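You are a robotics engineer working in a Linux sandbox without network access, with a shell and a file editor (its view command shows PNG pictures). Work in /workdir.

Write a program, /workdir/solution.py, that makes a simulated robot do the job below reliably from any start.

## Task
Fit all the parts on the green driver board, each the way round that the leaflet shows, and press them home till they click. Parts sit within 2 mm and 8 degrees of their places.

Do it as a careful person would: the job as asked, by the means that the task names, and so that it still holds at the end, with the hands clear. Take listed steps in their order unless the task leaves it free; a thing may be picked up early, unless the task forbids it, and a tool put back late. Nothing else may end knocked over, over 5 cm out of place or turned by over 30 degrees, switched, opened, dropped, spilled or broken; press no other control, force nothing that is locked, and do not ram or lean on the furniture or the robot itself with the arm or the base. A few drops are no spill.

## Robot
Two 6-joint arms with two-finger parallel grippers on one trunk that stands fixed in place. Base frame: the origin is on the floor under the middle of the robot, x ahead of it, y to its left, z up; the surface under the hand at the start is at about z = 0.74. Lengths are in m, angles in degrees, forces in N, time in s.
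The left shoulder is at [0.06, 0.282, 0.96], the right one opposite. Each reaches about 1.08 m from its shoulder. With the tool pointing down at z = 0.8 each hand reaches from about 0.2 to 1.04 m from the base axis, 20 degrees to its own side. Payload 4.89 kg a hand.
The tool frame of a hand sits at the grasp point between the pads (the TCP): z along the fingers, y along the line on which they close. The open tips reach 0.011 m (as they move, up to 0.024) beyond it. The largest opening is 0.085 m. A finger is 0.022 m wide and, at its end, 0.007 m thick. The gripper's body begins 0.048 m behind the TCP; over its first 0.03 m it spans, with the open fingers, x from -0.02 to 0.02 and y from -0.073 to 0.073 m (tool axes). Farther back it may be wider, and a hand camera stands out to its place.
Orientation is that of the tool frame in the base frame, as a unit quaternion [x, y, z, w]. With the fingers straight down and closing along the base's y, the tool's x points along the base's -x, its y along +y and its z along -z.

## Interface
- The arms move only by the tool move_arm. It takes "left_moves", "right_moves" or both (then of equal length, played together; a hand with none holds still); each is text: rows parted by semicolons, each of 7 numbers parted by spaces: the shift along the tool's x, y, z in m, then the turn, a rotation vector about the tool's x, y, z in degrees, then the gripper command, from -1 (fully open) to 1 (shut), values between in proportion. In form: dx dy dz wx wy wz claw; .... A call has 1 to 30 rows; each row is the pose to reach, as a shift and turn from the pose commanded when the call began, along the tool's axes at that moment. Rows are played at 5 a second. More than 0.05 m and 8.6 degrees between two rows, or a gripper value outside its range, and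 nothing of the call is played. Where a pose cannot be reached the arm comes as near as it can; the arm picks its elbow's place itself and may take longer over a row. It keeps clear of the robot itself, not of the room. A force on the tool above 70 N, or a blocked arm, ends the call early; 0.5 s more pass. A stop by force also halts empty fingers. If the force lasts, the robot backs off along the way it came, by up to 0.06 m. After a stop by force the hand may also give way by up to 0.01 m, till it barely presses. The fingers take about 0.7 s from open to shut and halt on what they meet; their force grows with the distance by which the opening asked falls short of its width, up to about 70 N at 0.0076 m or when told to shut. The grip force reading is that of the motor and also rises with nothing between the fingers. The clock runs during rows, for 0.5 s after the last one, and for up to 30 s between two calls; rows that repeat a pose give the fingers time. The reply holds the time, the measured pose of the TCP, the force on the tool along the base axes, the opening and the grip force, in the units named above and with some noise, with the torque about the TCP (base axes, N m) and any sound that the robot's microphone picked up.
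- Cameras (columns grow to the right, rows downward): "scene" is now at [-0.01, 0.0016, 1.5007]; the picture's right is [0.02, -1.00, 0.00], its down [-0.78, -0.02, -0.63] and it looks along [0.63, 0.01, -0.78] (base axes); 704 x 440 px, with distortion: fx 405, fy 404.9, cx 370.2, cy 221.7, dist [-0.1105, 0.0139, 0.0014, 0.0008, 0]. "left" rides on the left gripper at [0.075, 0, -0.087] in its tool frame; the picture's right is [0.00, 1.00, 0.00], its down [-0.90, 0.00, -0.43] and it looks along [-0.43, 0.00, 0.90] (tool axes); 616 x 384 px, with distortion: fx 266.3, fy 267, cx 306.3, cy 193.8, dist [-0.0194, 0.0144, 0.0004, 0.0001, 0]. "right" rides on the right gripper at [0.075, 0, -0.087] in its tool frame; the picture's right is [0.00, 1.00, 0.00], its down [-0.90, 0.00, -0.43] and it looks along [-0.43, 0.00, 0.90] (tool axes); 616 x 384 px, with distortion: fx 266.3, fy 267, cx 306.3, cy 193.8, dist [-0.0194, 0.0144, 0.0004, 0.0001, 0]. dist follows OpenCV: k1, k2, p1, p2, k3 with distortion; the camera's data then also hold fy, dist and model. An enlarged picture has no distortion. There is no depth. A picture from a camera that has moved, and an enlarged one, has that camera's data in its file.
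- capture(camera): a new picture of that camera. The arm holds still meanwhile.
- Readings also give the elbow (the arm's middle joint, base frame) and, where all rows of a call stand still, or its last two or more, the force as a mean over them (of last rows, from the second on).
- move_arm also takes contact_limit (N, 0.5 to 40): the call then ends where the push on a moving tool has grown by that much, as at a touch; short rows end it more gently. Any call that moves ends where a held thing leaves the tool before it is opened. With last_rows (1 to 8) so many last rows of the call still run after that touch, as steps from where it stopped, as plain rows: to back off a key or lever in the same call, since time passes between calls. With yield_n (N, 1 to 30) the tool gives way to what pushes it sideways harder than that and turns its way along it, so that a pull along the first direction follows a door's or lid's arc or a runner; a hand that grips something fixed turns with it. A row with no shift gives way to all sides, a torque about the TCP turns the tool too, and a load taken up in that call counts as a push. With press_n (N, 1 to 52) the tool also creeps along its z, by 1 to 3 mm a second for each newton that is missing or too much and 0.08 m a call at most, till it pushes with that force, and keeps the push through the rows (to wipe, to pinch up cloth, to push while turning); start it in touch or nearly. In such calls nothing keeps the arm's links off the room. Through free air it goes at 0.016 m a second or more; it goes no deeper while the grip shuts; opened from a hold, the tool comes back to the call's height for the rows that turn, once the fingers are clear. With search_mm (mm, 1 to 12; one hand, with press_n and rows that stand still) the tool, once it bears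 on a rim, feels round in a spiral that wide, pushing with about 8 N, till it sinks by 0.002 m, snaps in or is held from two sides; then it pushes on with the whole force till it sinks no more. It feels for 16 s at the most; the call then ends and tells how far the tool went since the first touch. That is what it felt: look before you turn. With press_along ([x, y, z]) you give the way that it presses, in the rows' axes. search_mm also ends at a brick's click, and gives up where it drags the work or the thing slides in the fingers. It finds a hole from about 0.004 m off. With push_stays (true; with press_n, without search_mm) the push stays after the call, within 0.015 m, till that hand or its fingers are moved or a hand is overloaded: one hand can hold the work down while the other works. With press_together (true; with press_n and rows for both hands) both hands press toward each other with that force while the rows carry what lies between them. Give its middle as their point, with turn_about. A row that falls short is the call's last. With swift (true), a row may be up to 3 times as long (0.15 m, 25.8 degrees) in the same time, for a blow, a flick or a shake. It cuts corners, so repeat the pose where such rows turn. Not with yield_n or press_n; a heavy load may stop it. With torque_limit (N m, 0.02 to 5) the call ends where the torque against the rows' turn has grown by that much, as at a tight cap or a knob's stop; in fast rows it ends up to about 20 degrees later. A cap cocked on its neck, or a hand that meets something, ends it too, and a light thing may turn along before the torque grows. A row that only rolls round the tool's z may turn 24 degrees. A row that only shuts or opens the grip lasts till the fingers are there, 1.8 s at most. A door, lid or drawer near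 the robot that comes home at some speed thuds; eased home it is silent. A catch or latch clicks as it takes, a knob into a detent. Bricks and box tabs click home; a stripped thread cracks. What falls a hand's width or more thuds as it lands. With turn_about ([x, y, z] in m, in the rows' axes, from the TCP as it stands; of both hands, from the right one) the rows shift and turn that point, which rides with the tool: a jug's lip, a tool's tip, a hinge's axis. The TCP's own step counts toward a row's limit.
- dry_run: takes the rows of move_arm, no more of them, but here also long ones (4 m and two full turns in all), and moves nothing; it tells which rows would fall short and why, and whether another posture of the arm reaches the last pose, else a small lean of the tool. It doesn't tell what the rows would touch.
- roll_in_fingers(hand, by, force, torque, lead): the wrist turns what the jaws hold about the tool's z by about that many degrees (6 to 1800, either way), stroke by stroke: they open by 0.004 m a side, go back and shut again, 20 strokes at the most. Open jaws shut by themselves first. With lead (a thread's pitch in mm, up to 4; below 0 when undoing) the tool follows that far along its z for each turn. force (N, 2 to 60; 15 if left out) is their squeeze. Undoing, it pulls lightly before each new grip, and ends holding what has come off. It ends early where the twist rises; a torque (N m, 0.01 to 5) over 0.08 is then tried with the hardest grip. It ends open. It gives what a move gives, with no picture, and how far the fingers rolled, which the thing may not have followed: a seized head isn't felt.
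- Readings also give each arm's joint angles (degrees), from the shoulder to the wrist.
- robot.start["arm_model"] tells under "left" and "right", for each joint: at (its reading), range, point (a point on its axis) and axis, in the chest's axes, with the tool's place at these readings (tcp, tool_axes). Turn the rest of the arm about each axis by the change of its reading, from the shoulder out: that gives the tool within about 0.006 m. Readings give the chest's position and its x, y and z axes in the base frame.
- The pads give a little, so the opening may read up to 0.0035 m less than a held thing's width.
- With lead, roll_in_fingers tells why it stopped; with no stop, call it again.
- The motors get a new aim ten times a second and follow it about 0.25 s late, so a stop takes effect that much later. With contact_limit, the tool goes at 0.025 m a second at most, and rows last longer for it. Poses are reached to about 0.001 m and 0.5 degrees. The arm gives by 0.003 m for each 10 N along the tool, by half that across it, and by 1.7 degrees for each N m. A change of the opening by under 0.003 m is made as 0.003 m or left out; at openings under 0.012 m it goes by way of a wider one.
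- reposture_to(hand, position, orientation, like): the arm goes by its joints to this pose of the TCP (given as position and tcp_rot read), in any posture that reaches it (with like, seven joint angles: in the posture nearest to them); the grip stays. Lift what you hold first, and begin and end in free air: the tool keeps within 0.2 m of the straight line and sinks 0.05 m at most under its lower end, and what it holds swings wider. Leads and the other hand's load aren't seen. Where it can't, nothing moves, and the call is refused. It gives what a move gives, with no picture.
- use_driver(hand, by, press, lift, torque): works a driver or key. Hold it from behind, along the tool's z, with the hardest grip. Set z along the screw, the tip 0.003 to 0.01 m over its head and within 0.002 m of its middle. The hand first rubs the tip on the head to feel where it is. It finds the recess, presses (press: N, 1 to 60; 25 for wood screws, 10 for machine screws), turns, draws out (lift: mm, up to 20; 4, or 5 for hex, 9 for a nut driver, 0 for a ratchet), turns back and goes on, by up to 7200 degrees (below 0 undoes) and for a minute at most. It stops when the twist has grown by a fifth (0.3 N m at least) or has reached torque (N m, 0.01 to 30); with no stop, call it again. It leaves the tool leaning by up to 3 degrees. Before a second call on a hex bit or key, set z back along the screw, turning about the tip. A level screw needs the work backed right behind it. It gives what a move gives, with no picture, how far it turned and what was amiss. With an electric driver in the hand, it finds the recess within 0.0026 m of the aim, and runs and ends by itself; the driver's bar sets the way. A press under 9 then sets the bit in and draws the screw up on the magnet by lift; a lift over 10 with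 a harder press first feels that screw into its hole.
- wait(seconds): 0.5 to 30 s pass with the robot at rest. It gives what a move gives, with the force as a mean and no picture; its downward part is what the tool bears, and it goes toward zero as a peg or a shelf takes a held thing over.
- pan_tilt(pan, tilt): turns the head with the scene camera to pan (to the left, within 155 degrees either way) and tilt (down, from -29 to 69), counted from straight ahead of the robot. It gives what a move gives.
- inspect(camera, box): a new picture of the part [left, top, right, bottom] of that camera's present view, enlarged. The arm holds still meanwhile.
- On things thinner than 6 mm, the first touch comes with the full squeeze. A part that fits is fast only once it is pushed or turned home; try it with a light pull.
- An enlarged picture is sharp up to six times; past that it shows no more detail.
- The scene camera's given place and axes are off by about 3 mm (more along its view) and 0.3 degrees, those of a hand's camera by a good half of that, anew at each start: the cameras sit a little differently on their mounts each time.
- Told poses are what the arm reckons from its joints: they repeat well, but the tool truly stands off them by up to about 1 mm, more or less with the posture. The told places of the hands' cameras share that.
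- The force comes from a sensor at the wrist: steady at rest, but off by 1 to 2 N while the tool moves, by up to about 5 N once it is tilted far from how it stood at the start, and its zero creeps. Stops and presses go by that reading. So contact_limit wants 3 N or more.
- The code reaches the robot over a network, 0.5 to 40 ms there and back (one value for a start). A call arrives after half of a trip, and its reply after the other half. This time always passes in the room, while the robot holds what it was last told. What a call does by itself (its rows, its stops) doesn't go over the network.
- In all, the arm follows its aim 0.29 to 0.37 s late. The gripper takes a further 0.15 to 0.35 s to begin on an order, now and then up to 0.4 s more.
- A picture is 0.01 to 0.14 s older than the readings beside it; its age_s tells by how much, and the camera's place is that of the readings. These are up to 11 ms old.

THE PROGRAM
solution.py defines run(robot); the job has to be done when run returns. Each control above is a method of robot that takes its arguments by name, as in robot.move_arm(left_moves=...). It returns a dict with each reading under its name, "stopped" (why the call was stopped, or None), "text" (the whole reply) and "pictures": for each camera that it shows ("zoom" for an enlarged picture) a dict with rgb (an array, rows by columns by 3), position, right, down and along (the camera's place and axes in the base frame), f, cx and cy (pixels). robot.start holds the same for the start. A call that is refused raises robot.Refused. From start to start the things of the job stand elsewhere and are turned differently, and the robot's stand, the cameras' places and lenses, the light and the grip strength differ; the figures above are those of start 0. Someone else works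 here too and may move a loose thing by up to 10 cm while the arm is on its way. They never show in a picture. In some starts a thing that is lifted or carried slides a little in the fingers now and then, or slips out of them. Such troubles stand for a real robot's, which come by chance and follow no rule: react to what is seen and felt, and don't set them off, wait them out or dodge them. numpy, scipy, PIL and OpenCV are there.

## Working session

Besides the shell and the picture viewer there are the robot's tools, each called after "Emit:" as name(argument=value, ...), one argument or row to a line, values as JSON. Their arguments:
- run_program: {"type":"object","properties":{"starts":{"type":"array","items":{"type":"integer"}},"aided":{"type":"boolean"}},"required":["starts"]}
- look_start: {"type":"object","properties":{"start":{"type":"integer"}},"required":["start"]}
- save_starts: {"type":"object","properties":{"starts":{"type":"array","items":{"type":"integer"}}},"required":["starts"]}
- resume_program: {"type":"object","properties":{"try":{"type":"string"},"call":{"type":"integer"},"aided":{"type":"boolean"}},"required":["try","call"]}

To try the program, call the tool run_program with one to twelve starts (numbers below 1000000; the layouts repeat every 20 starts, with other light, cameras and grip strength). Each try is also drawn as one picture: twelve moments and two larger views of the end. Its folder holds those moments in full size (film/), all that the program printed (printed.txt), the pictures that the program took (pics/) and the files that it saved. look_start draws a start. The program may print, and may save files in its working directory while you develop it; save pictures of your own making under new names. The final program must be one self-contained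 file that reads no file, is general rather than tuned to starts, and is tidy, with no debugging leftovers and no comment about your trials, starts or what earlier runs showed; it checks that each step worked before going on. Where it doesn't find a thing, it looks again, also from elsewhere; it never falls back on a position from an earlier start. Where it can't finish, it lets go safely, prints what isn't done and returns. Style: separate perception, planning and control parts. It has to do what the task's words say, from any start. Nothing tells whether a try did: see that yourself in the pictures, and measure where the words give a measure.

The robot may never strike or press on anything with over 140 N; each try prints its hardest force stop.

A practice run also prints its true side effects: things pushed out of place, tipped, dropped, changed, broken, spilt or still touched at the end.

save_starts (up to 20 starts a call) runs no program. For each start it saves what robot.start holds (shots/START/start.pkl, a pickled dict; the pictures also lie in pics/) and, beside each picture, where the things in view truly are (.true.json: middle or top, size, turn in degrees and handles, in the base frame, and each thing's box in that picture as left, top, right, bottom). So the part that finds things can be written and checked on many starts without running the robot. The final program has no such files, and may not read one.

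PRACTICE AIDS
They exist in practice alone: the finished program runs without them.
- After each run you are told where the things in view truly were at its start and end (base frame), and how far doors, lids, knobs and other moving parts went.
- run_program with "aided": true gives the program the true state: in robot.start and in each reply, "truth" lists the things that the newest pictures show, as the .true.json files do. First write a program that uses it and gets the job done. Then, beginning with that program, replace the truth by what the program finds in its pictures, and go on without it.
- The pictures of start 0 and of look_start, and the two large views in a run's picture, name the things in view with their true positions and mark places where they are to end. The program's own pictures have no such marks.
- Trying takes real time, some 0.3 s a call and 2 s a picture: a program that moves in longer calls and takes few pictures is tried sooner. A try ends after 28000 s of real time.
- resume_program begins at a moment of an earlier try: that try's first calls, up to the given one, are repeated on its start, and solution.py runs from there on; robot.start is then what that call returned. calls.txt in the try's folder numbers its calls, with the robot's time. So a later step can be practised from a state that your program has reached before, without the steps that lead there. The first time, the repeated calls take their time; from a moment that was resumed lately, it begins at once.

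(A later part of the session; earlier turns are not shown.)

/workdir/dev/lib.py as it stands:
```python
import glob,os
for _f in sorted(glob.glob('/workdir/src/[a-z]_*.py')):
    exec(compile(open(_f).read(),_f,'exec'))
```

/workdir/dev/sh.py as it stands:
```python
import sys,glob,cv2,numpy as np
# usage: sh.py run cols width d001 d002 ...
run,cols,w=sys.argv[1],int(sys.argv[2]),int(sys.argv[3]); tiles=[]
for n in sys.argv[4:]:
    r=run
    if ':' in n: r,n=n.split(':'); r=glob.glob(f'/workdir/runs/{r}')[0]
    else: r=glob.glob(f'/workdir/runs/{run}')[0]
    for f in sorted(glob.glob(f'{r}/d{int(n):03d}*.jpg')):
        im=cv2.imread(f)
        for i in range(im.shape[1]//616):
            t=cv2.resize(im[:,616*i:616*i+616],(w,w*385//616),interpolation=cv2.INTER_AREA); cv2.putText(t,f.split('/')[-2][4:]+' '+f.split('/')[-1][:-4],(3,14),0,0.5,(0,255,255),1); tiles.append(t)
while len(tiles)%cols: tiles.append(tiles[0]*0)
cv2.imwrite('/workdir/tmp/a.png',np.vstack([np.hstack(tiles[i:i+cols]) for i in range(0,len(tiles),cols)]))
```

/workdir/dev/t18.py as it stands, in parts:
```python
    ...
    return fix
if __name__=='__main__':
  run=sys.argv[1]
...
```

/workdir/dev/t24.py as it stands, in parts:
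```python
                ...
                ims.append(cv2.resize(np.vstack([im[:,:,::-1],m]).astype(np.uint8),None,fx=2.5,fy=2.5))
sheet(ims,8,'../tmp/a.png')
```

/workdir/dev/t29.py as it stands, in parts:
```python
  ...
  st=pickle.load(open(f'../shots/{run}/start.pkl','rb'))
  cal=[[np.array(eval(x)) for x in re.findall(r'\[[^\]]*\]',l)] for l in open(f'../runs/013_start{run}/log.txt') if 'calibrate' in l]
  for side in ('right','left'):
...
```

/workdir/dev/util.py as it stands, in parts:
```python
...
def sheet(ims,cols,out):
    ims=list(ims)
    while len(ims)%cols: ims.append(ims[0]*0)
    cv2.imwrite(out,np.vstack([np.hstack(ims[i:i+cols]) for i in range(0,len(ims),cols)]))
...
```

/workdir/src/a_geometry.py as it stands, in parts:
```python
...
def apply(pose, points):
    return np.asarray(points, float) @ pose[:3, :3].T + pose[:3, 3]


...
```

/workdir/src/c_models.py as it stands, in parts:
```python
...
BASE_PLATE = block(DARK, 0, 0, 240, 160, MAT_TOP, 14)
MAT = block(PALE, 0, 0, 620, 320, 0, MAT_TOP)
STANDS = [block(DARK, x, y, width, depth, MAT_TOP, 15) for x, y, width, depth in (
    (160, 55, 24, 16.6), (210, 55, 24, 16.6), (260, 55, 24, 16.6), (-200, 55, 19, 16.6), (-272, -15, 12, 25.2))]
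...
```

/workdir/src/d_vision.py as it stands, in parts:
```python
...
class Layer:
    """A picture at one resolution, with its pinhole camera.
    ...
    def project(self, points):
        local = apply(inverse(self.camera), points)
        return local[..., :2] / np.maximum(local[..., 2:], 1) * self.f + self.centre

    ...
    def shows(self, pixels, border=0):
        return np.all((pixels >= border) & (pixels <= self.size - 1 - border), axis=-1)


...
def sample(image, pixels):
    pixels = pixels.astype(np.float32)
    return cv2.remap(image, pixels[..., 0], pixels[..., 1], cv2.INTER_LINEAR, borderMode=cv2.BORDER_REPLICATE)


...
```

```bash
cd /workdir; python dev/lg.py 13_12 303 735 b | cut -c1-420; echo ......; python dev/lg.py 13_12 2077 2320 b | cut -c1-420
```

```text
303 == FIT driver BASE True call 167
303 PLAN driver SHOULDER (right,table,w,20.6,,31,63,cam,-0.5,up,[0.21,0,0.98],to,[394,-104,741],c4.07) 0.1 |cf ([0.2,-0.27,0],[0,0,0.2]),0.8) d038 |lower [-0.03,0.72,-0.08] [-0.4,-0.3,0.6] |op 0 20.8 |lower [0.25,0.22,5.29] [0.3,-2.6,3.2] touch |op 26.8 26.8
319 PLAN driver SHOULDER (right,seat,w,8.8,,0,0,cam,0,up,[0,0,1],to,[618,57,771],c0.59) 0.1 |cf ([-2.17,2.26,0],[0,0,0.5]),0.77) d040 |lower [-0.26,-0.33,-0.14] [-0.7,-0.9,0.6] |op 0 8.8 |STOP right the held thing left the tool; the commanded pose is now the measured one |travel failed right [621,57,819] ([-37.7,-25.12,12],[-0.2,0,-23.6]) [29.7,37.3,0,87.7,124.8,90.2,-126.7]
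345 things 12 d041
350 strays [] d042
359 rec driver q 0.71 at [263.6,-15.1,18.2] off [-1.4,-0.9,1.2] up [0.01,0.01,1] d043 1.2
367 rec green plug q 0.79 at [222.3,-33.7,14.2] off [-1,0.7,-2.8] up [0,1,-0.03] d044 0.8
367 PLAN driver SHOULDER (right,seat,w,8.8,,0,0,cam,0,up,[0,0,1],to,[618,57,771],c0.4) 0.1 |cf ([-0.66,0.02,0],[0,0,0]),0.7) d045 |lower [0.19,0.02,-0.14] [-1,-0.5,0.5] |op 0 8.8 |lower [-0.21,0.42,5.78] [-0.1,-0.1,0.3] touch |press 25 3 [-1.51,-0.38,4.64] [-0.1,-0.6,2.1] 8.8 |lower [0.71,0.36,5.27] [-0.2,-0.2,-2] touch |press 25 4 [0.11,-0.85,5.06] [-0.2,-1.2,1.7] 8.8 |lower [0.99,0.35,5.37] [0.5,-0.3,-0.3] touch |p
427 things 13 d052
433 strays [] d053 |PUT DOWN
443 rec driver q 0.81 at [118,-96.7,15.2] off [4.1,1,-1.8] up [0.96,0,-0.28] d054 1.2
443 PLAN driver SHOULDER (left,table,w,20.6,,31,63,cam,-0.5,up,[0.21,0,0.98],to,[394,-38,741],c4.19) 0.1 |cf ([0.93,-0.52,0],[0,0,0.2]),0.73) d055 |lower [0.16,0.04,0.46] [-0.9,0,2] touch |op 0 20.8 |lower [-0.3,-0.01,3.1] [2.1,1.3,-1.2] touch |op 26.8 26.8
468 PLAN driver SHOULDER (right,seat,w,8.8,,0,0,cam,0,up,[0,0,1],to,[617,57,771],c0.5) 0.1 |cf ([-1.54,-1.73,0],[0,0,-0.4]),0.7) d057 |lower [1.11,0.31,0.46] [-1.2,-1,-0.1] |op 0 8.8 |lower [0.85,0.16,6.19] [0.1,-0.1,0.8] touch |press 25 3 [-1.35,-1.24,4.98] [0,-0.4,2.3] 8.8 |lower [0.39,0.23,5.9] [-0.2,0.2,0.7] touch |press 25 4 [-0.7,-0.88,4.38] [0.9,-1.2,1.3] 8.8 |lower [0.79,0.36,6] [0.9,-0.5,0.7] touch |press 25
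530 things 13 d064
535 strays [] d065 |PUT DOWN
541 rec driver q 0.47 at [70.3,-213.4,10.5] off [1.5,2.7,1.5] up [0.18,0,0.98] d066 2.9
541 PLAN driver SHOULDER (left,seat,w,8.8,,11,0,cam,0,up,[0,0,1],to,[617,57,771],c0.49) 0.1 |cf ([-1.08,0.89,0],[0,0,0]),0.36) d067 |lower [0.1,-0.33,-0.3] [0.2,-0.4,-0.2] |op 0 8.8 |lower [0.15,0.5,6.6] [0.9,-0.3,-0.7] touch |press 25 3 [-1.75,-0.01,4.3] [0.9,-1,-2.8] 8.8 |lower [-0.35,0.15,6.9] [1,-0.8,-0.9] touch |press 25 4 [-1.55,0.65,5.81] [0.4,-1.3,0.4] 8.8 |lower [0.2,0.11,7] [1.1,-0.2,-0.8] touch |press 25 5
604 things 12 d074
609 strays [] d075 |PUT DOWN
615 rec driver q 0.48 at [69.7,-214.2,11.6] off [1.1,2.6,2.6] up [0.23,0.01,0.97] d076 2.7
615 PLAN driver SHOULDER (left,seat,w,8.8,,14,0,cam,0,up,[0,0,1],to,[618,57,771],c0.5) 0.1 |cf ([-0.99,0.45,0],[0,0,-0.4]),0.41) d077 |lower [-0.08,-0.43,0.03] [0.4,-0.9,-0.1] |op 0 9.1 |lower [0.05,0.33,6.73] [0.9,0,0] touch |press 25 3 [-2.65,-0.97,6.01] [0,0.5,1] 8.8 |lower [0.9,0.42,6.83] [0.4,-0.6,-0.3] touch |press 25 4 [-1.8,-0.58,5.71] [0.1,0.5,1.3] 8.8 |lower [0.1,0.03,6.52] [1.1,-1,-0.5] touch |press 25 5 [
675 things 13 d084
680 strays [] d085 |PUT DOWN
685 rec driver q 0.55 at [69.7,-214.2,11.2] off [0.9,2.7,2.2] up [0.23,0,0.97] d086 3.1
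685 PLAN driver SHOULDER (left,seat,w,8.8,,13,0,cam,0,up,[0,0,1],to,[618,57,771],c0.5) 0.1 |cf ([-0.69,0.34,0],[0,0,-0.6]),0.41) d087 |lower [-0.45,-0.45,-0.13] [0.6,-0.8,0.1] |op 0 8.8 |lower [-0.28,0.26,6.48] [0.5,-0.8,-0.3] touch |press 25 3 [-1.68,-1.24,5.26] [0,0.1,0.8] 8.8 |lower [0.83,-0.01,6.87] [0.1,-0.6,-0.4] touch |press 25 4 [-1.06,-1.61,3.66] [0.4,-0.6,0.8] 8.8 |op 14.8 14.8 |lower [0.81,0.29,4.8] [0.4,-
731 == FIT driver SHOULDER True call 394
......

2077 == FIT green plug ELBOW True call 1103
2087 rec orange plug q 0.66 at [-213.6,130.4,13.6] off [2.2,0.5,-3.4] up [1,-0.02,0.01] d261 0.7
2087 PLAN orange plug 6 V IN (left,table,w,12,,24,65,cam,-0.4,up,[0,0,1],to,[394,384,739],c2.97) 0.3 |cf ([0.09,-0.18,0],[0,0,0.5]),0.83) d262 |lower [0.74,0.26,0.91] [0.6,-0.3,0.3] touch |op 0 12.0 |lower [-0.02,-0.63,3.55] [0.5,1.9,1.7] touch |op 18.0 17.7
2107 PLAN orange plug 6 V IN (left,table,w,10,,15,15,cam,0.3,up,[0,0,1],to,[394,384,739],c0.23) 0.2 |cf ([1.66,1.02,0],[0,0,-0.6]),0.83) d264 |lower [-0.4,-0.08,-0.04] [-1.1,0.1,1.7] |op 0 9.9 |lower [0.33,0.68,3.78] [-0.9,-0.3,1.8] touch |op 15.9 15.6
2123 PLAN orange plug 6 V IN (left,table,w,10,,15,15,cam,0.3,up,[0,0,1],to,[394,384,739],c0.23) 0.2 |cf ([-0.34,0.02,0],[0,0,0.3]),0.82) d266 |lower [-0.11,-0.23,0.06] [-0.9,0,1.7] |op 0 9.9 |lower [0.71,0.97,3.84] [-0.4,-0.1,1.8] touch |op 15.9 15.6
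2136 PLAN orange plug 6 V IN (left,table,w,10,,15,15,cam,0.3,up,[0,0,1],to,[394,384,739],c0.23) 0.2 |cf ([-0.22,0.11,0],[0,0,0.2]),0.84) d268 |lower [-0.75,-0.34,-0.14] [-0.7,0,2] |op 0 9.9 |lower [-0.14,-0.12,4.12] [-0.7,0.1,1.4] touch |op 15.9 15.6
2149 PLAN orange plug 6 V IN (left,table,w,10,,15,15,cam,-0.3,up,[0,0,1],to,[394,384,739],c0.23) 0.2 |cf ([-0.22,-0.14,0],[0,0,0.2]),0.88) d270 |lower [-0.13,-0.12,-0.35] [-0.7,-0.1,1.8] |op 0 9.9 |lower [0.19,-0.13,4.16] [-0.4,0.3,1.7] touch |op 15.9 15.6
2168 PLAN orange plug 6 V IN (left,table,w,10,,15,15,cam,0.3,up,[0,0,1],to,[394,384,739],c0.23) 0.2 |cf ([1.07,-0.48,0],[0,0,0.1]),0.82) d272 |lower [-0.23,-0.24,-0.04] [-0.9,0.2,1.7] |op 0 9.9 |lower [0.1,-0.42,4.17] [-0.9,0.2,1.5] touch |op 15.9 15.6
2187 PLAN orange plug 6 V IN (left,table,w,10,,15,15,cam,-0.3,up,[0,0,1],to,[394,384,739],c0.23) 0.2 |cf ([-0.36,-0.26,0],[0,0,0.3]),0.87) d274 |lower [-0.05,-0.09,-0.14] [-0.6,0.1,1.7] |op 0 9.9 |lower [1.03,-0.13,3.81] [-0.7,0,2.2] touch |op 15.9 15.6
2207 PLAN orange plug 6 V IN (left,table,w,10,,15,15,cam,0.3,up,[0,0,1],to,[394,384,739],c0.23) 0.2 |cf ([1.03,-0.74,0],[0,0,0.1]),0.81) d276 |lower [-0.29,0.31,-0.14] [-0.5,0.2,1.4] |op 0 9.9 |lower [0.76,-0.92,4.01] [-0.7,-0.3,1.6] touch |op 15.9 15.6
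2226 PLAN orange plug 6 V IN (left,table,w,10,,15,15,cam,0.3,up,[0,0,1],to,[394,384,739],c0.23) 0.2 |cf ([-0.27,0.39,0],[0,0,0]),0.81) d278 |lower [-0.01,-0.16,0.06] [-0.5,0.3,1.4] |op 0 9.9 |lower [0.31,0.08,4.14] [-0.6,0,1.4] touch |op 15.9 15.6
2239 PLAN orange plug 6 V IN (left,table,w,10,,15,15,cam,0.3,up,[0,0,1],to,[394,384,739],c0.23) 0.2 |cf ([-0.23,0.3,0],[0,0,0.1]),0.81) d280 |lower [-0.09,-0.47,0.36] [-0.5,-0.3,1.5] |op 0 9.9 |lower [0.37,-0.42,3.96] [-0.8,-0.3,1.5] touch |op 15.9 15.6
2252 PLAN orange plug 6 V IN (left,table,w,10,,15,15,cam,0.3,up,[0,0,1],to,[394,384,739],c0.23) 0.2 |cf ([0.23,0.09,0],[0,0,0.3]),0.82) d282 |lower [-0.43,-0.28,-0.14] [-0.5,0,1.5] |op 0 9.9 |lower [0.2,0.38,4.06] [-0.4,-0.1,1.5] touch |op 15.9 15.6
2265 PLAN orange plug 6 V IN (left,table,w,10,,15,15,cam,-0.3,up,[0,0,1],to,[394,384,739],c0.23) 0.2 |cf ([-1.37,-0.24,0],[0,0,0.3]),0.86) d284 |lower [0.27,0.54,0.06] [-0.9,-0.5,1.3] |op 0 9.9 |lower [-0.08,0.47,3.82] [-0.4,-0.2,1.3] touch |op 15.9 15.6
2285 PLAN orange plug 6 V IN (left,table,w,10,,15,15,cam,0.3,up,[0,0,1],to,[394,384,739],c0.23) 0.2 |cf ([1.56,-0.58,0],[0,0,0]),0.82) d286 |lower [0.09,0.09,-0.44] [-0.4,-0.1,1.8] |op 0 9.9 |lower [0.11,-0.03,3.95] [-0.5,-0.3,1.6] touch |op 15.9 15.6
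2304 PLAN orange plug 6 V IN (left,table,w,10,,15,15,cam,0.3,up,[0,0,1],to,[394,384,739],c0.23) 0.2 |cf ([-0.21,0.2,0],[0,0,0.1]),0.83) d288 |lower [0.07,0.17,0.36] [-0.6,-0.3,1.7] |op 0 9.9 |lower [0.24,-0.22,3.71] [-0.5,-0.2,1.5] touch |op 15.9 15.6
2317 == FIT orange plug 6 V IN False call 1240
```

```bash
cd /workdir; python dev/lg.py 13_7 1027 1400 b | cut -c1-420; echo ......; python dev/lg.py 13_7 1800 2000 b | cut -c1-420; grep -h "STOP" runs/013_start*/log.txt | grep -v "it sank" | cut -c1-250
```

```text
1027 == FIT orange plug 6 V IN True call 502
1036 rec knob q 0.35 at [271.8,-204.4,9.5] off [0.3,-1.8,0.5] up [0,0.77,-0.64] d112 0.7
1036 PLAN knob SPEED (right,table,w,17,,20,20,cam,0.3,up,[0,1,0],to,[440,-164,748],c0.27) 1.2 |cf None d113
1057 things 5 d114
1063 strays [(-24,53,22),(23,55,16),(-75,55,13),(-36,30,13),(-72,12,10)] d115
1068 rec knob q 0.07 at [-39.6,49.5,7.7] off [-3.5,15.9,-28.3] up [0,0.98,-0.19] d116 0.8
1075 rec knob q 0.02 at [28.4,77.2,1.4] off [21.9,-5.7,-34.6] up [0,0.99,0.12] d117 0.7
1083 rec knob q 0.02 at [-79.2,64.1,56] off [9.1,4,20] up [0,0.3,0.95] d118 0.7
1088 rec knob q 0.03 at [-38.2,50.6,8.6] off [21,2,-27.4] up [0,1,0.06] d119 0.7
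1100 rec knob q 0.34 at [163.2,65.2,10.4] off [-4,-1.8,-6.6] up [0,0.98,-0.21] d120 0.7
1100 PLAN knob SPEED (right,table,w,20.6,LOOSE,25,25,cam,0.4,up,[0,0.98,-0.21],to,[441,-39,750],c2.23) 0.8 |cf None d121
1115 things 5 d122
1120 strays [(-24,53,22),(22,54,17),(-74,54,14),(-36,29,13),(-73,12,10)] d123
1124 rec knob q 0.05 at [-39.6,50.5,7.6] off [-2.3,15.5,-28.4] up [0,0.7,-0.71] d124 0.8
1132 rec knob q 0.05 at [29.2,77.7,0.3] off [23.2,-7.2,-35.7] up [0,1,0.01] d125 0.7
1139 rec knob q 0.04 at [-84.7,67.7,48.7] off [13.5,10.1,12.7] up [0,0.72,0.7] d126 0.7
1144 rec knob q 0.07 at [-38.2,51.7,5.5] off [22.7,2.2,-30.5] up [0,0.99,0.12] d127 0.7
1156 rec knob q 0.29 at [215.5,65.6,11.1] off [-3.5,-3.1,-5.9] up [0,0.91,-0.42] d128 0.8
1164 rec knob q 0.44 at [270.3,-203.3,8] off [1.1,-0.1,-1] up [0,0.85,-0.53] d129 0.7
1164 PLAN knob SPEED (right,table,w,17,,17,15,cam,-0.3,up,[0,1,0],to,[433,-171,748],c0.71) 0.9 |cf None d130
1184 things 5 d131
1189 strays [(-24,53,24),(23,55,18),(-75,55,14),(-36,30,13),(-73,12,10)] d132
1193 rec knob q 0.08 at [-39.6,49.8,7.4] off [-2.6,15.9,-28.6] up [0,0.99,-0.17] d133 0.8
1201 rec knob q 0.07 at [24.5,77.5,0.3] off [22.1,-1.8,-35.7] up [0,1,0.02] d134 0.8
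1208 rec knob q 0.01 at [-77.4,63.6,54.1] off [8.3,2.6,18.1] up [0,0.18,0.98] d135 0.8
1214 rec knob q 0.05 at [-37.6,50.5,6.3] off [20.7,1.5,-29.7] up [0,1,-0.02] d136 0.9
1226 rec knob q 0.23 at [215.8,65.5,11.1] off [-3.5,-2.9,-5.9] up [0,0.93,-0.37] d137 0.8
1233 rec knob q 0.35 at [163.1,65.4,10.2] off [-2.8,-0.8,-6.8] up [0,0.91,-0.42] d138 0.8
1233 PLAN knob SPEED (right,table,w,21.1,LOOSE,25,25,cam,-0.4,up,[0,0.91,-0.42],to,[441,-38,753],c2.24) 1.3 |cf None d139
1252 things 5 d140
1258 strays [(-24,53,24),(23,55,17),(-74,55,14),(-36,29,13),(-72,13,10),(-36,-7,12)] d141
1262 rec knob q 0.07 at [-39.5,49.9,7.4] off [-2.9,15.8,-28.6] up [0,0.98,-0.21] d142 0.8
1270 rec knob q 0.07 at [24.1,77.4,0.9] off [22.3,-1.6,-35.1] up [0,0.98,0.21] d143 0.9
1278 rec knob q 0.03 at [-78.3,64,57.8] off [9.2,4.3,21.8] up [0,0.3,0.95] d144 0.7
1283 rec knob q 0.03 at [-37.6,48.9,20.9] off [19.6,1.7,-15.1] up [0,0.79,-0.61] d145 0.8
1296 rec knob q 0.43 at [164.4,64,12.8] off [-5.2,-2.9,-4.2] up [0,1,-0.04] d146 0.8
1296 PLAN knob SPEED (right,table,w,17,,3,5,cam,-0.1,up,[0,1,0],to,[441,-39,748],c2.09) 0.6 |cf ([0.14,2.12,0],[0,0,0.6]),0.3) d147 |lower [0.33,0.57,-0.23] [-0.6,0.9,-0.5] |op 0 0.0 |op 23 22.8
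1312 rec knob q 0.3 at [214.3,66.8,3.9] off [-2.2,-1.7,-13.1] up [0,0.86,-0.51] d148 0.8
1312 PLAN knob SPEED (right,table,w,22,LOOSE,25,25,cam,0.4,up,[0,0.86,-0.51],to,[438,-26,754],c3.4) 0.7 |cf None d149
1326 things 5 d150
1331 strays [(-24,53,23),(23,55,16),(-75,55,15),(-72,13,11),(-35,30,12)] d151
1335 rec knob q 0.05 at [-39.9,50.6,6.8] off [-2.3,15.9,-29.2] up [0,0.71,-0.7] d152 0.8
1343 rec knob q 0.05 at [20.3,77.5,2.7] off [22.1,2.2,-33.3] up [0,1,0.02] d153 0.8
1350 rec knob q 0.04 at [-81.3,76,37.3] off [20.7,6.3,1.3] up [0,0.67,0.74] d154 0.7
1356 rec knob q 0.01 at [-87.5,5.8,13.7] off [-7.1,15.6,-22.3] up [0,1,0.09] d155 0.8
1368 rec knob q 0.35 at [163.1,65.4,10.3] off [-3.8,-1.6,-6.7] up [0,0.98,-0.2] d156 0.8
1368 PLAN knob SPEED (right,table,w,20.6,LOOSE,25,25,cam,-0.4,up,[0,0.98,-0.2],to,[442,31,750],c2.24) 0.8 |cf None d157
1387 things 5 d158
1392 strays [(-24,53,23),(23,55,15),(-75,55,14),(-36,30,12)] d159
1397 rec knob q 0.07 at [-39.6,49.4,7.6] off [-3.1,15.8,-28.4] up [0,0.99,-0.17] d160 0.9
......

1801 rec knob q 0.04 at [-85.2,67.7,47.8] off [12.8,10.6,11.8] up [0,0.68,0.74] d214 0.7
1807 rec knob q 0.05 at [-37.1,50,9.9] off [20.1,0.8,-26.1] up [0,1,-0.09] d215 0.8
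1807 == FIT knob SPEED False call 972
1819 rec knob q 0.36 at [163.2,65.1,10.3] off [-3.2,-0.9,-6.7] up [0,0.99,-0.17] d216 0.8
1819 PLAN knob TRIM (right,table,w,20.3,LOOSE,25,25,cam,0.4,up,[0,0.99,-0.17],to,[441,-39,750],c2.23) 0.8 |cf None d217
1833 things 5 d218
1838 strays [(-24,52,25),(23,55,16),(-75,55,13),(-36,30,13),(-73,13,10)] d219
1843 rec knob q 0.05 at [-39.2,50.3,5.1] off [-2,14.9,-30.9] up [0,0.24,-0.97] d220 0.7
1850 rec knob q 0.04 at [28.1,77.7,0.6] off [22.3,-5.6,-35.4] up [0,0.99,0.1] d221 0.7
1858 rec knob q 0.01 at [-77.6,63.6,57.4] off [8.4,2.5,21.4] up [0,0.22,0.98] d222 0.7
1863 rec knob q 0.03 at [-37.9,50.9,19.5] off [21,1.3,-16.5] up [0,0.55,-0.83] d223 0.7
1874 rec knob q 0.36 at [163,65.1,9.9] off [-4,-1.4,-7.1] up [0,0.98,-0.18] d224 0.7
1874 PLAN knob TRIM (right,table,w,18.6,LOOSE,25,25,cam,-0.4,up,[0,0.98,-0.18],to,[441,-39,750],c2.26) 0.7 |cf None d225
1892 things 5 d226
1897 strays [(-24,53,24),(23,56,16),(-75,55,15),(-36,30,13),(-72,12,10)] d227
1902 rec knob q 0.06 at [-39.2,48.3,8.2] off [-4.1,15.2,-27.8] up [0,0.73,-0.68] d228 0.8
1910 rec knob q 0.05 at [21.7,77.4,4.7] off [21.7,0.7,-31.3] up [0,0.99,-0.12] d229 0.7
1917 rec knob q 0.01 at [-83.7,64.4,56.7] off [9.8,9,20.7] up [0,0.99,-0.15] d230 0.7
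1922 rec knob q 0.03 at [-37.6,48.3,14.7] off [18.7,1.5,-21.3] up [0,0.84,-0.54] d231 0.7
1933 rec knob q 0.34 at [215.9,64.1,12.8] off [-4.8,-3.4,-4.2] up [0,0.76,-0.65] d232 0.7
1938 rec knob q 0.32 at [267.9,64.6,12.8] off [-3.7,-4.3,-4.2] up [0,0.76,-0.65] d233 0.7
1938 PLAN knob TRIM (right,table,w,18.1,LOOSE,0,0,cam,0,up,[0,0.76,-0.65],to,[444,-36,755],c1.83) 2.4 |cf ([0.5,-0.17,0],[0,0,-0.2]),0.46) d234 |lower [0.25,1.22,0.8] [-1,0.2,0.2] |op 0 0.0 |op 24.1 24.1
1952 PLAN knob TRIM (right,table,w,18.2,LOOSE,0,0,cam,0,up,[0,0.76,-0.65],to,[444,-36,755],c1.85) 2.2 |cf ([0.41,0.32,0],[0,0,-0.2]),0.3) d235 |lower [0.03,0.2,-0.16] [-1.2,0.2,-0.4] |op 0 0.0 |op 24.2 24.1
1975 rec knob q 0.36 at [163.1,65.2,10.4] off [-3.1,-1.1,-6.6] up [0,0.98,-0.18] d236 0.7
1975 PLAN knob TRIM (right,table,w,20.4,LOOSE,25,25,cam,-0.4,up,[0,0.98,-0.18],to,[442,31,750],c2.38) 0.7 |cf None d237
1998 things 5 d238
 627.7   STOP left stopped in row 4 (left hand): the held thing left the tool; the commanded pose is now the measured one
 816.0   STOP left stopped in row 1 (left hand): the held thing left the tool; the commanded pose is now the measured one
 832.5   STOP left stopped in row 1 (left hand): the force on the tool passed its limit at 70 N (the readings are from after the stop); the commanded pose is now the measured one
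 849.9   STOP left stopped in row 1 (left hand): the force on the tool passed its limit at 70 N (the readings are from after the stop); the commanded pose is now the measured one
 333.1   STOP right stopped in row 20 (right hand): the held thing left the tool; the commanded pose is now the measured one
1164.8   STOP left stopped in row 1 (left hand): the held thing left the tool; the commanded pose is now the measured one
1900.9   STOP right stopped in row 12 (right hand): the held thing left the tool; the commanded pose is now the measured one
1953.7   STOP right stopped in row 4 (right hand): the held thing left the tool; the commanded pose is now the measured one
 891.0   STOP left stopped in row 5 (left hand): the held thing left the tool; the commanded pose is now the measured one
```

```bash
cd /workdir; python dev/lg.py 13_0 796 965 | cut -c1-520; python dev/sh.py 0 4 400 013_start12:66 013_start12:76 013_start7:112 013_start7:120 013_start7:129 013_start7:114
```

```text
 |press_home True
796 == FIT relay RELAYS,near True call 402
803 rec fuse q 0.89 at [-305.4,48.3,11] off [-0.3,2,-6] up [-0.01,1,0.04] d094 0.5
803 PLAN fuse FUSE (left,table,w,22.5,LOOSE,0,0,cam,0,up,[-0.01,1,0.04],to,[433,332,742],c2.39) 0.9 |cf ([-0.18,0.05,0],[0,0,0.4]),0.92) d095 |lower [-0.37,-0.88,0.58] [-0.3,-0.2,-0.2] touch |STOP left the held thing left the tool; the commanded pose is now the measured one |op 0 0.0 |op 28.5 28.8
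824 rec fuse q 0.84 at [-308,33.1,10.3] off [-15.2,1.6,-0.1] up [0,1,0.04] d096 0.5
824 PLAN fuse FUSE (left,table,w,21.3,LOOSE,0,0,cam,0,up,[0,1,0.04],to,[433,333,742],c2.32) 0.5 |cf ([-0.3,-0.05,0],[0,0,0.5]),0.89) d097 |lower [0.61,0.16,0.62] [-0.2,-0.4,0] touch |STOP left the force on the tool passed its limit at 70 N (the readings are from after the stop); the commanded pose is now the measured one |op 0 0.0 |op 27.3 26.8
840 rec fuse q 0.87 at [-310.3,20.2,10.7] off [-13,2.7,0.2] up [0,1,0.04] d098 0.5
840 PLAN fuse FUSE (left,table,w,20.7,LOOSE,25,25,cam,-0.4,up,[0,1,0.04],to,[433,333,742],c2.56) 0.5 |cf ([-0.12,-0.09,0],[0,0,0.7]),0.83) d099 |lower [-0.19,0.27,0.92] [-0.5,-0.5,0.1] touch |STOP left the force on the tool passed its limit at 70 N (the readings are from after the stop); the commanded pose is now the measured one |op 0 0.0 |op 26.7 26.8
858 rec fuse q 0.79 at [-317.2,14.4,7.2] off [-5.8,7.4,-3.3] up [-0.5,0.86,0.04] d100 0.5
858 PLAN fuse FUSE (left,table,w,19.9,LOOSE,25,25,cam,0.4,up,[-0.5,0.86,0.04],to,[433,333,746],c2.29) 0.6 |cf ([0.31,-0.6,0],[0,0,0]),0.9) d101 |lower [-0.24,0.27,2.68] [0.1,0,0] touch
877 rec fuse q 0.82 at [-317.4,14.4,7.4] off [0.1,-0.3,0.6] up [-0.5,0.87,0.05] d102 0.5
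877 PLAN fuse FUSE (left,table,w,19.9,LOOSE,25,25,cam,-0.4,up,[-0.5,0.87,0.05],to,[433,333,746],c2.29) 0.5 |cf ([-0.1,0.55,0],[0,0,0.1]),0.9) d103 |lower [-0.25,0.21,0.08] [-0.5,-0.1,0.1] |op 0 18.4 |lower [0.73,0.14,4.4] [0.1,0,-0.6] touch |op 24.4 23.9
897 rec fuse q 0.9 at [-277.9,-216.4,2.5] off [-2,-2.1,-4.6] up [0,1,0.03] d104 0.5
897 PLAN fuse FUSE (left,table,w,18.5,,3,2,cam,0.1,up,[0,1,0.05],to,[434,337,742],c0.75) 0.3 |cf ([0.36,-0.16,0],[0,0,-0.1]),0.94) d105 |lower [0.25,-0.32,1.1] [-0.3,0.1,0.1] touch |op 0 18.7 |ih ([-0.36,0,0],[0,0,0]) 0.59 d106 |lower [0.54,0.03,4.32] [0.2,0,0] touch |op 24.7 24.8
917 rec fuse q 0.87 at [-280.3,-214.8,2.8] off [-0.7,1,-0.1] up [0,-1,0.04] d107 0.5
917 PLAN fuse FUSE (left,seat,w,18.5,,58,30,cam,0.8,up,[0,0,1],to,[666,140,772],c3.55) 0.0 |cf ([1.06,-0.37,0],[0,0,0]),0.94) d108 |lower [0.16,-0.06,1.17] [0.3,1,-0.7] touch |op 0 18.7 |ih ([1.68,0,0.69],[0,-1.2,0]) 0.66 d109 |board ([-2.05,2.35,0],[0,0,0.5]) 0.69 d110 |lower [-0.57,-0.39,7.06] [-0.1,-0.6,-0.8] touch |press 25 3 [-2.37,0.21,2.47] [3.9,4.3,8.2] 18.7 |op 24.7 24.5 |lower [0.47,0.02,4.9] [-0.7,0.2,0.5] touch |press 25  [1.77,-0.08,4.2] [-1.3,1.6,25.7] 0.0 |heard snap |press 38  [1.67,-0.18,1.6] [-4.9
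```

View /workdir/tmp/a.png

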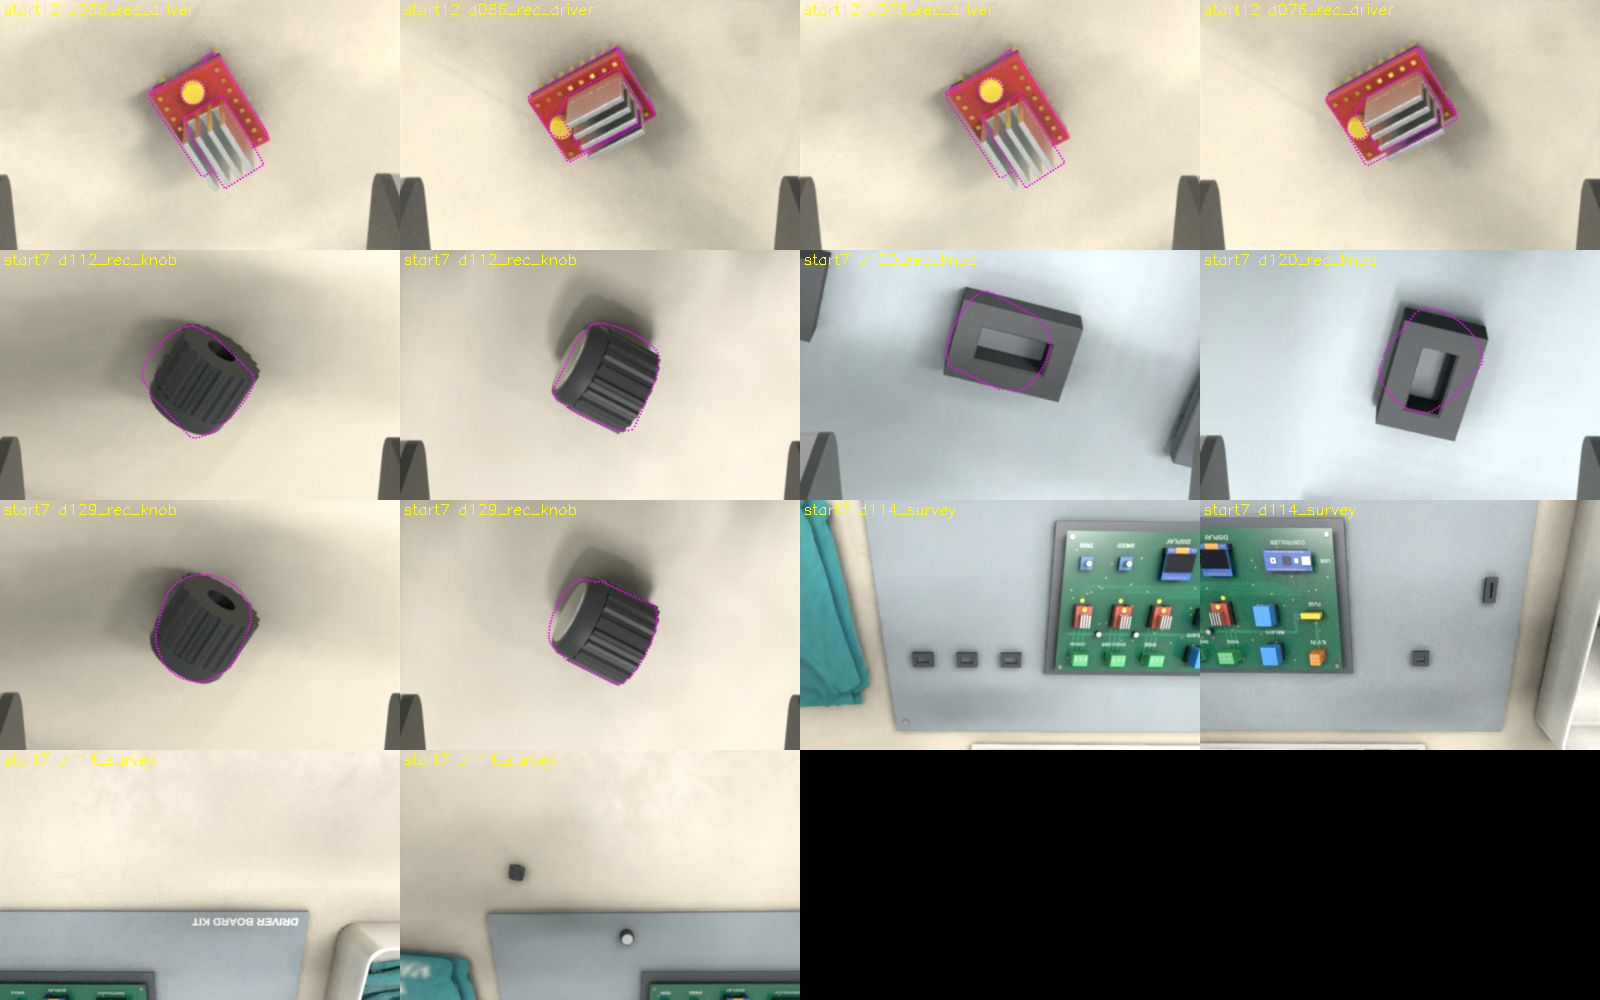

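```bash
cd /workdir/dev; grep -h "calibrate" ../runs/013_start7/log.txt; cat t18.py | head -20; cat > t30.py <<'E'
from util import *
import pickle,glob,sys
def load(v): return Layer(v['rgb'].astype(np.float32),v['camera'],v['f'],v['centre'],v['covers'])
def ortho(views,board,z,scale=1.0):
    xs,ys=np.meshgrid(np.arange(-380,380,1/scale),np.arange(190,-190,-1/scale))
    P=apply(board,np.stack([xs,ys,0*xs+z],-1)); out=np.zeros(xs.shape+(3,),np.float32); best=np.full(xs.shape,9e9)
    for v in views:
        px=v.project(P); ok=v.shows(px); d=np.linalg.norm(P[...,:2]-v.camera[:2,3],axis=-1)
        m=ok&(d<best); out[m]=sample(v.rgb,px)[m]; best[m]=d[m]
    im=np.clip(out[...,::-1]*255/np.percentile(out,99),0,255).astype(np.uint8).copy()
    for s in STANDS+[MAT,BASE_PLATE]:
        (a,b,_),(c,d,_)=s.bounds; cv2.rectangle(im,(int((a+380)*scale),int((190-d)*scale)),(int((c+380)*scale),int((190-b)*scale)),(255,0,255),1)
    return im
if __name__=='__main__':
    ims=[]
    for f in ['7/d002','7/d114','8/d002','8/d183','12/d002','4/d002']:
        d=pickle.load(open(glob.glob('../runs/013_start'+f+'*.pkl')[0],'rb')); im=ortho([load(v) for v in d['views']],d['board'],12); cv2.putText(im,f,(3,14),0,0.5,(0,255,255),1); ims.append(im)
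    sheet(ims,2,'../tmp/a.png')
E
python t30.py
```

```text
  35.3 calibrate [-0.4, -0.65, -2.13] [0.05, -0.05, -0.06] off [-0.2, 0.17] board [660.24, 104.93, 739.6] d004
  61.6 calibrate [1.32, 0.24, 0.6] [-0.01, -0.18, -0.12] off [0.88, 0.96] board [659.52, 105.62, 739.9] d006
from util import *
import pickle,glob,sys,re
K={k.name:k for k in KINDS}
def load(f):
    d=pickle.load(open(f,'rb')); d['views']=[Layer(v['rgb'].astype(np.float32),v['camera'],v['f'],v['centre'],v['covers'],(board_shape([SEATS[i] for i in v['fitted']],[BASE_PLATE,*STANDS]),v['board']) if v.get('bd') else None) for v in d['views']]; return d
def bundle(items,fixslack=(4,4,6,0.4,0.4,0.4),stages=((0.7,7,4),(0.35,5,3),(0.12,5,4)),fscale=0):
    # items: [shape,pose,views,slack]
    fix=np.eye(4); n=len(items); N=6*n+6
    scale=np.array([1]*3+[np.pi/180]*3)
    stiff=np.diag(np.hstack([1/(np.array(it[3])*scale)**2 for it in items]+[1/(np.array(fixslack)*scale)**2])); moved=np.zeros(N)
    for grain,reach,rounds in stages:
        for _ in range(rounds):
            S,O,W=[],[],[]
            for i,(shape,pose,views,_) in enumerate(items):
                c=apply(pose,shape.middle)
                for v in views:
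                    l=v.at_grain(grain,c); l.camera=v.told@fix
                    e=find_edges(shape,pose,l,reach,grain<0.3)
                    if e is None: continue
                    s,o=edge_slopes(e,l,c); sc,_=edge_slopes(e,l,l.camera[:3,3])
```

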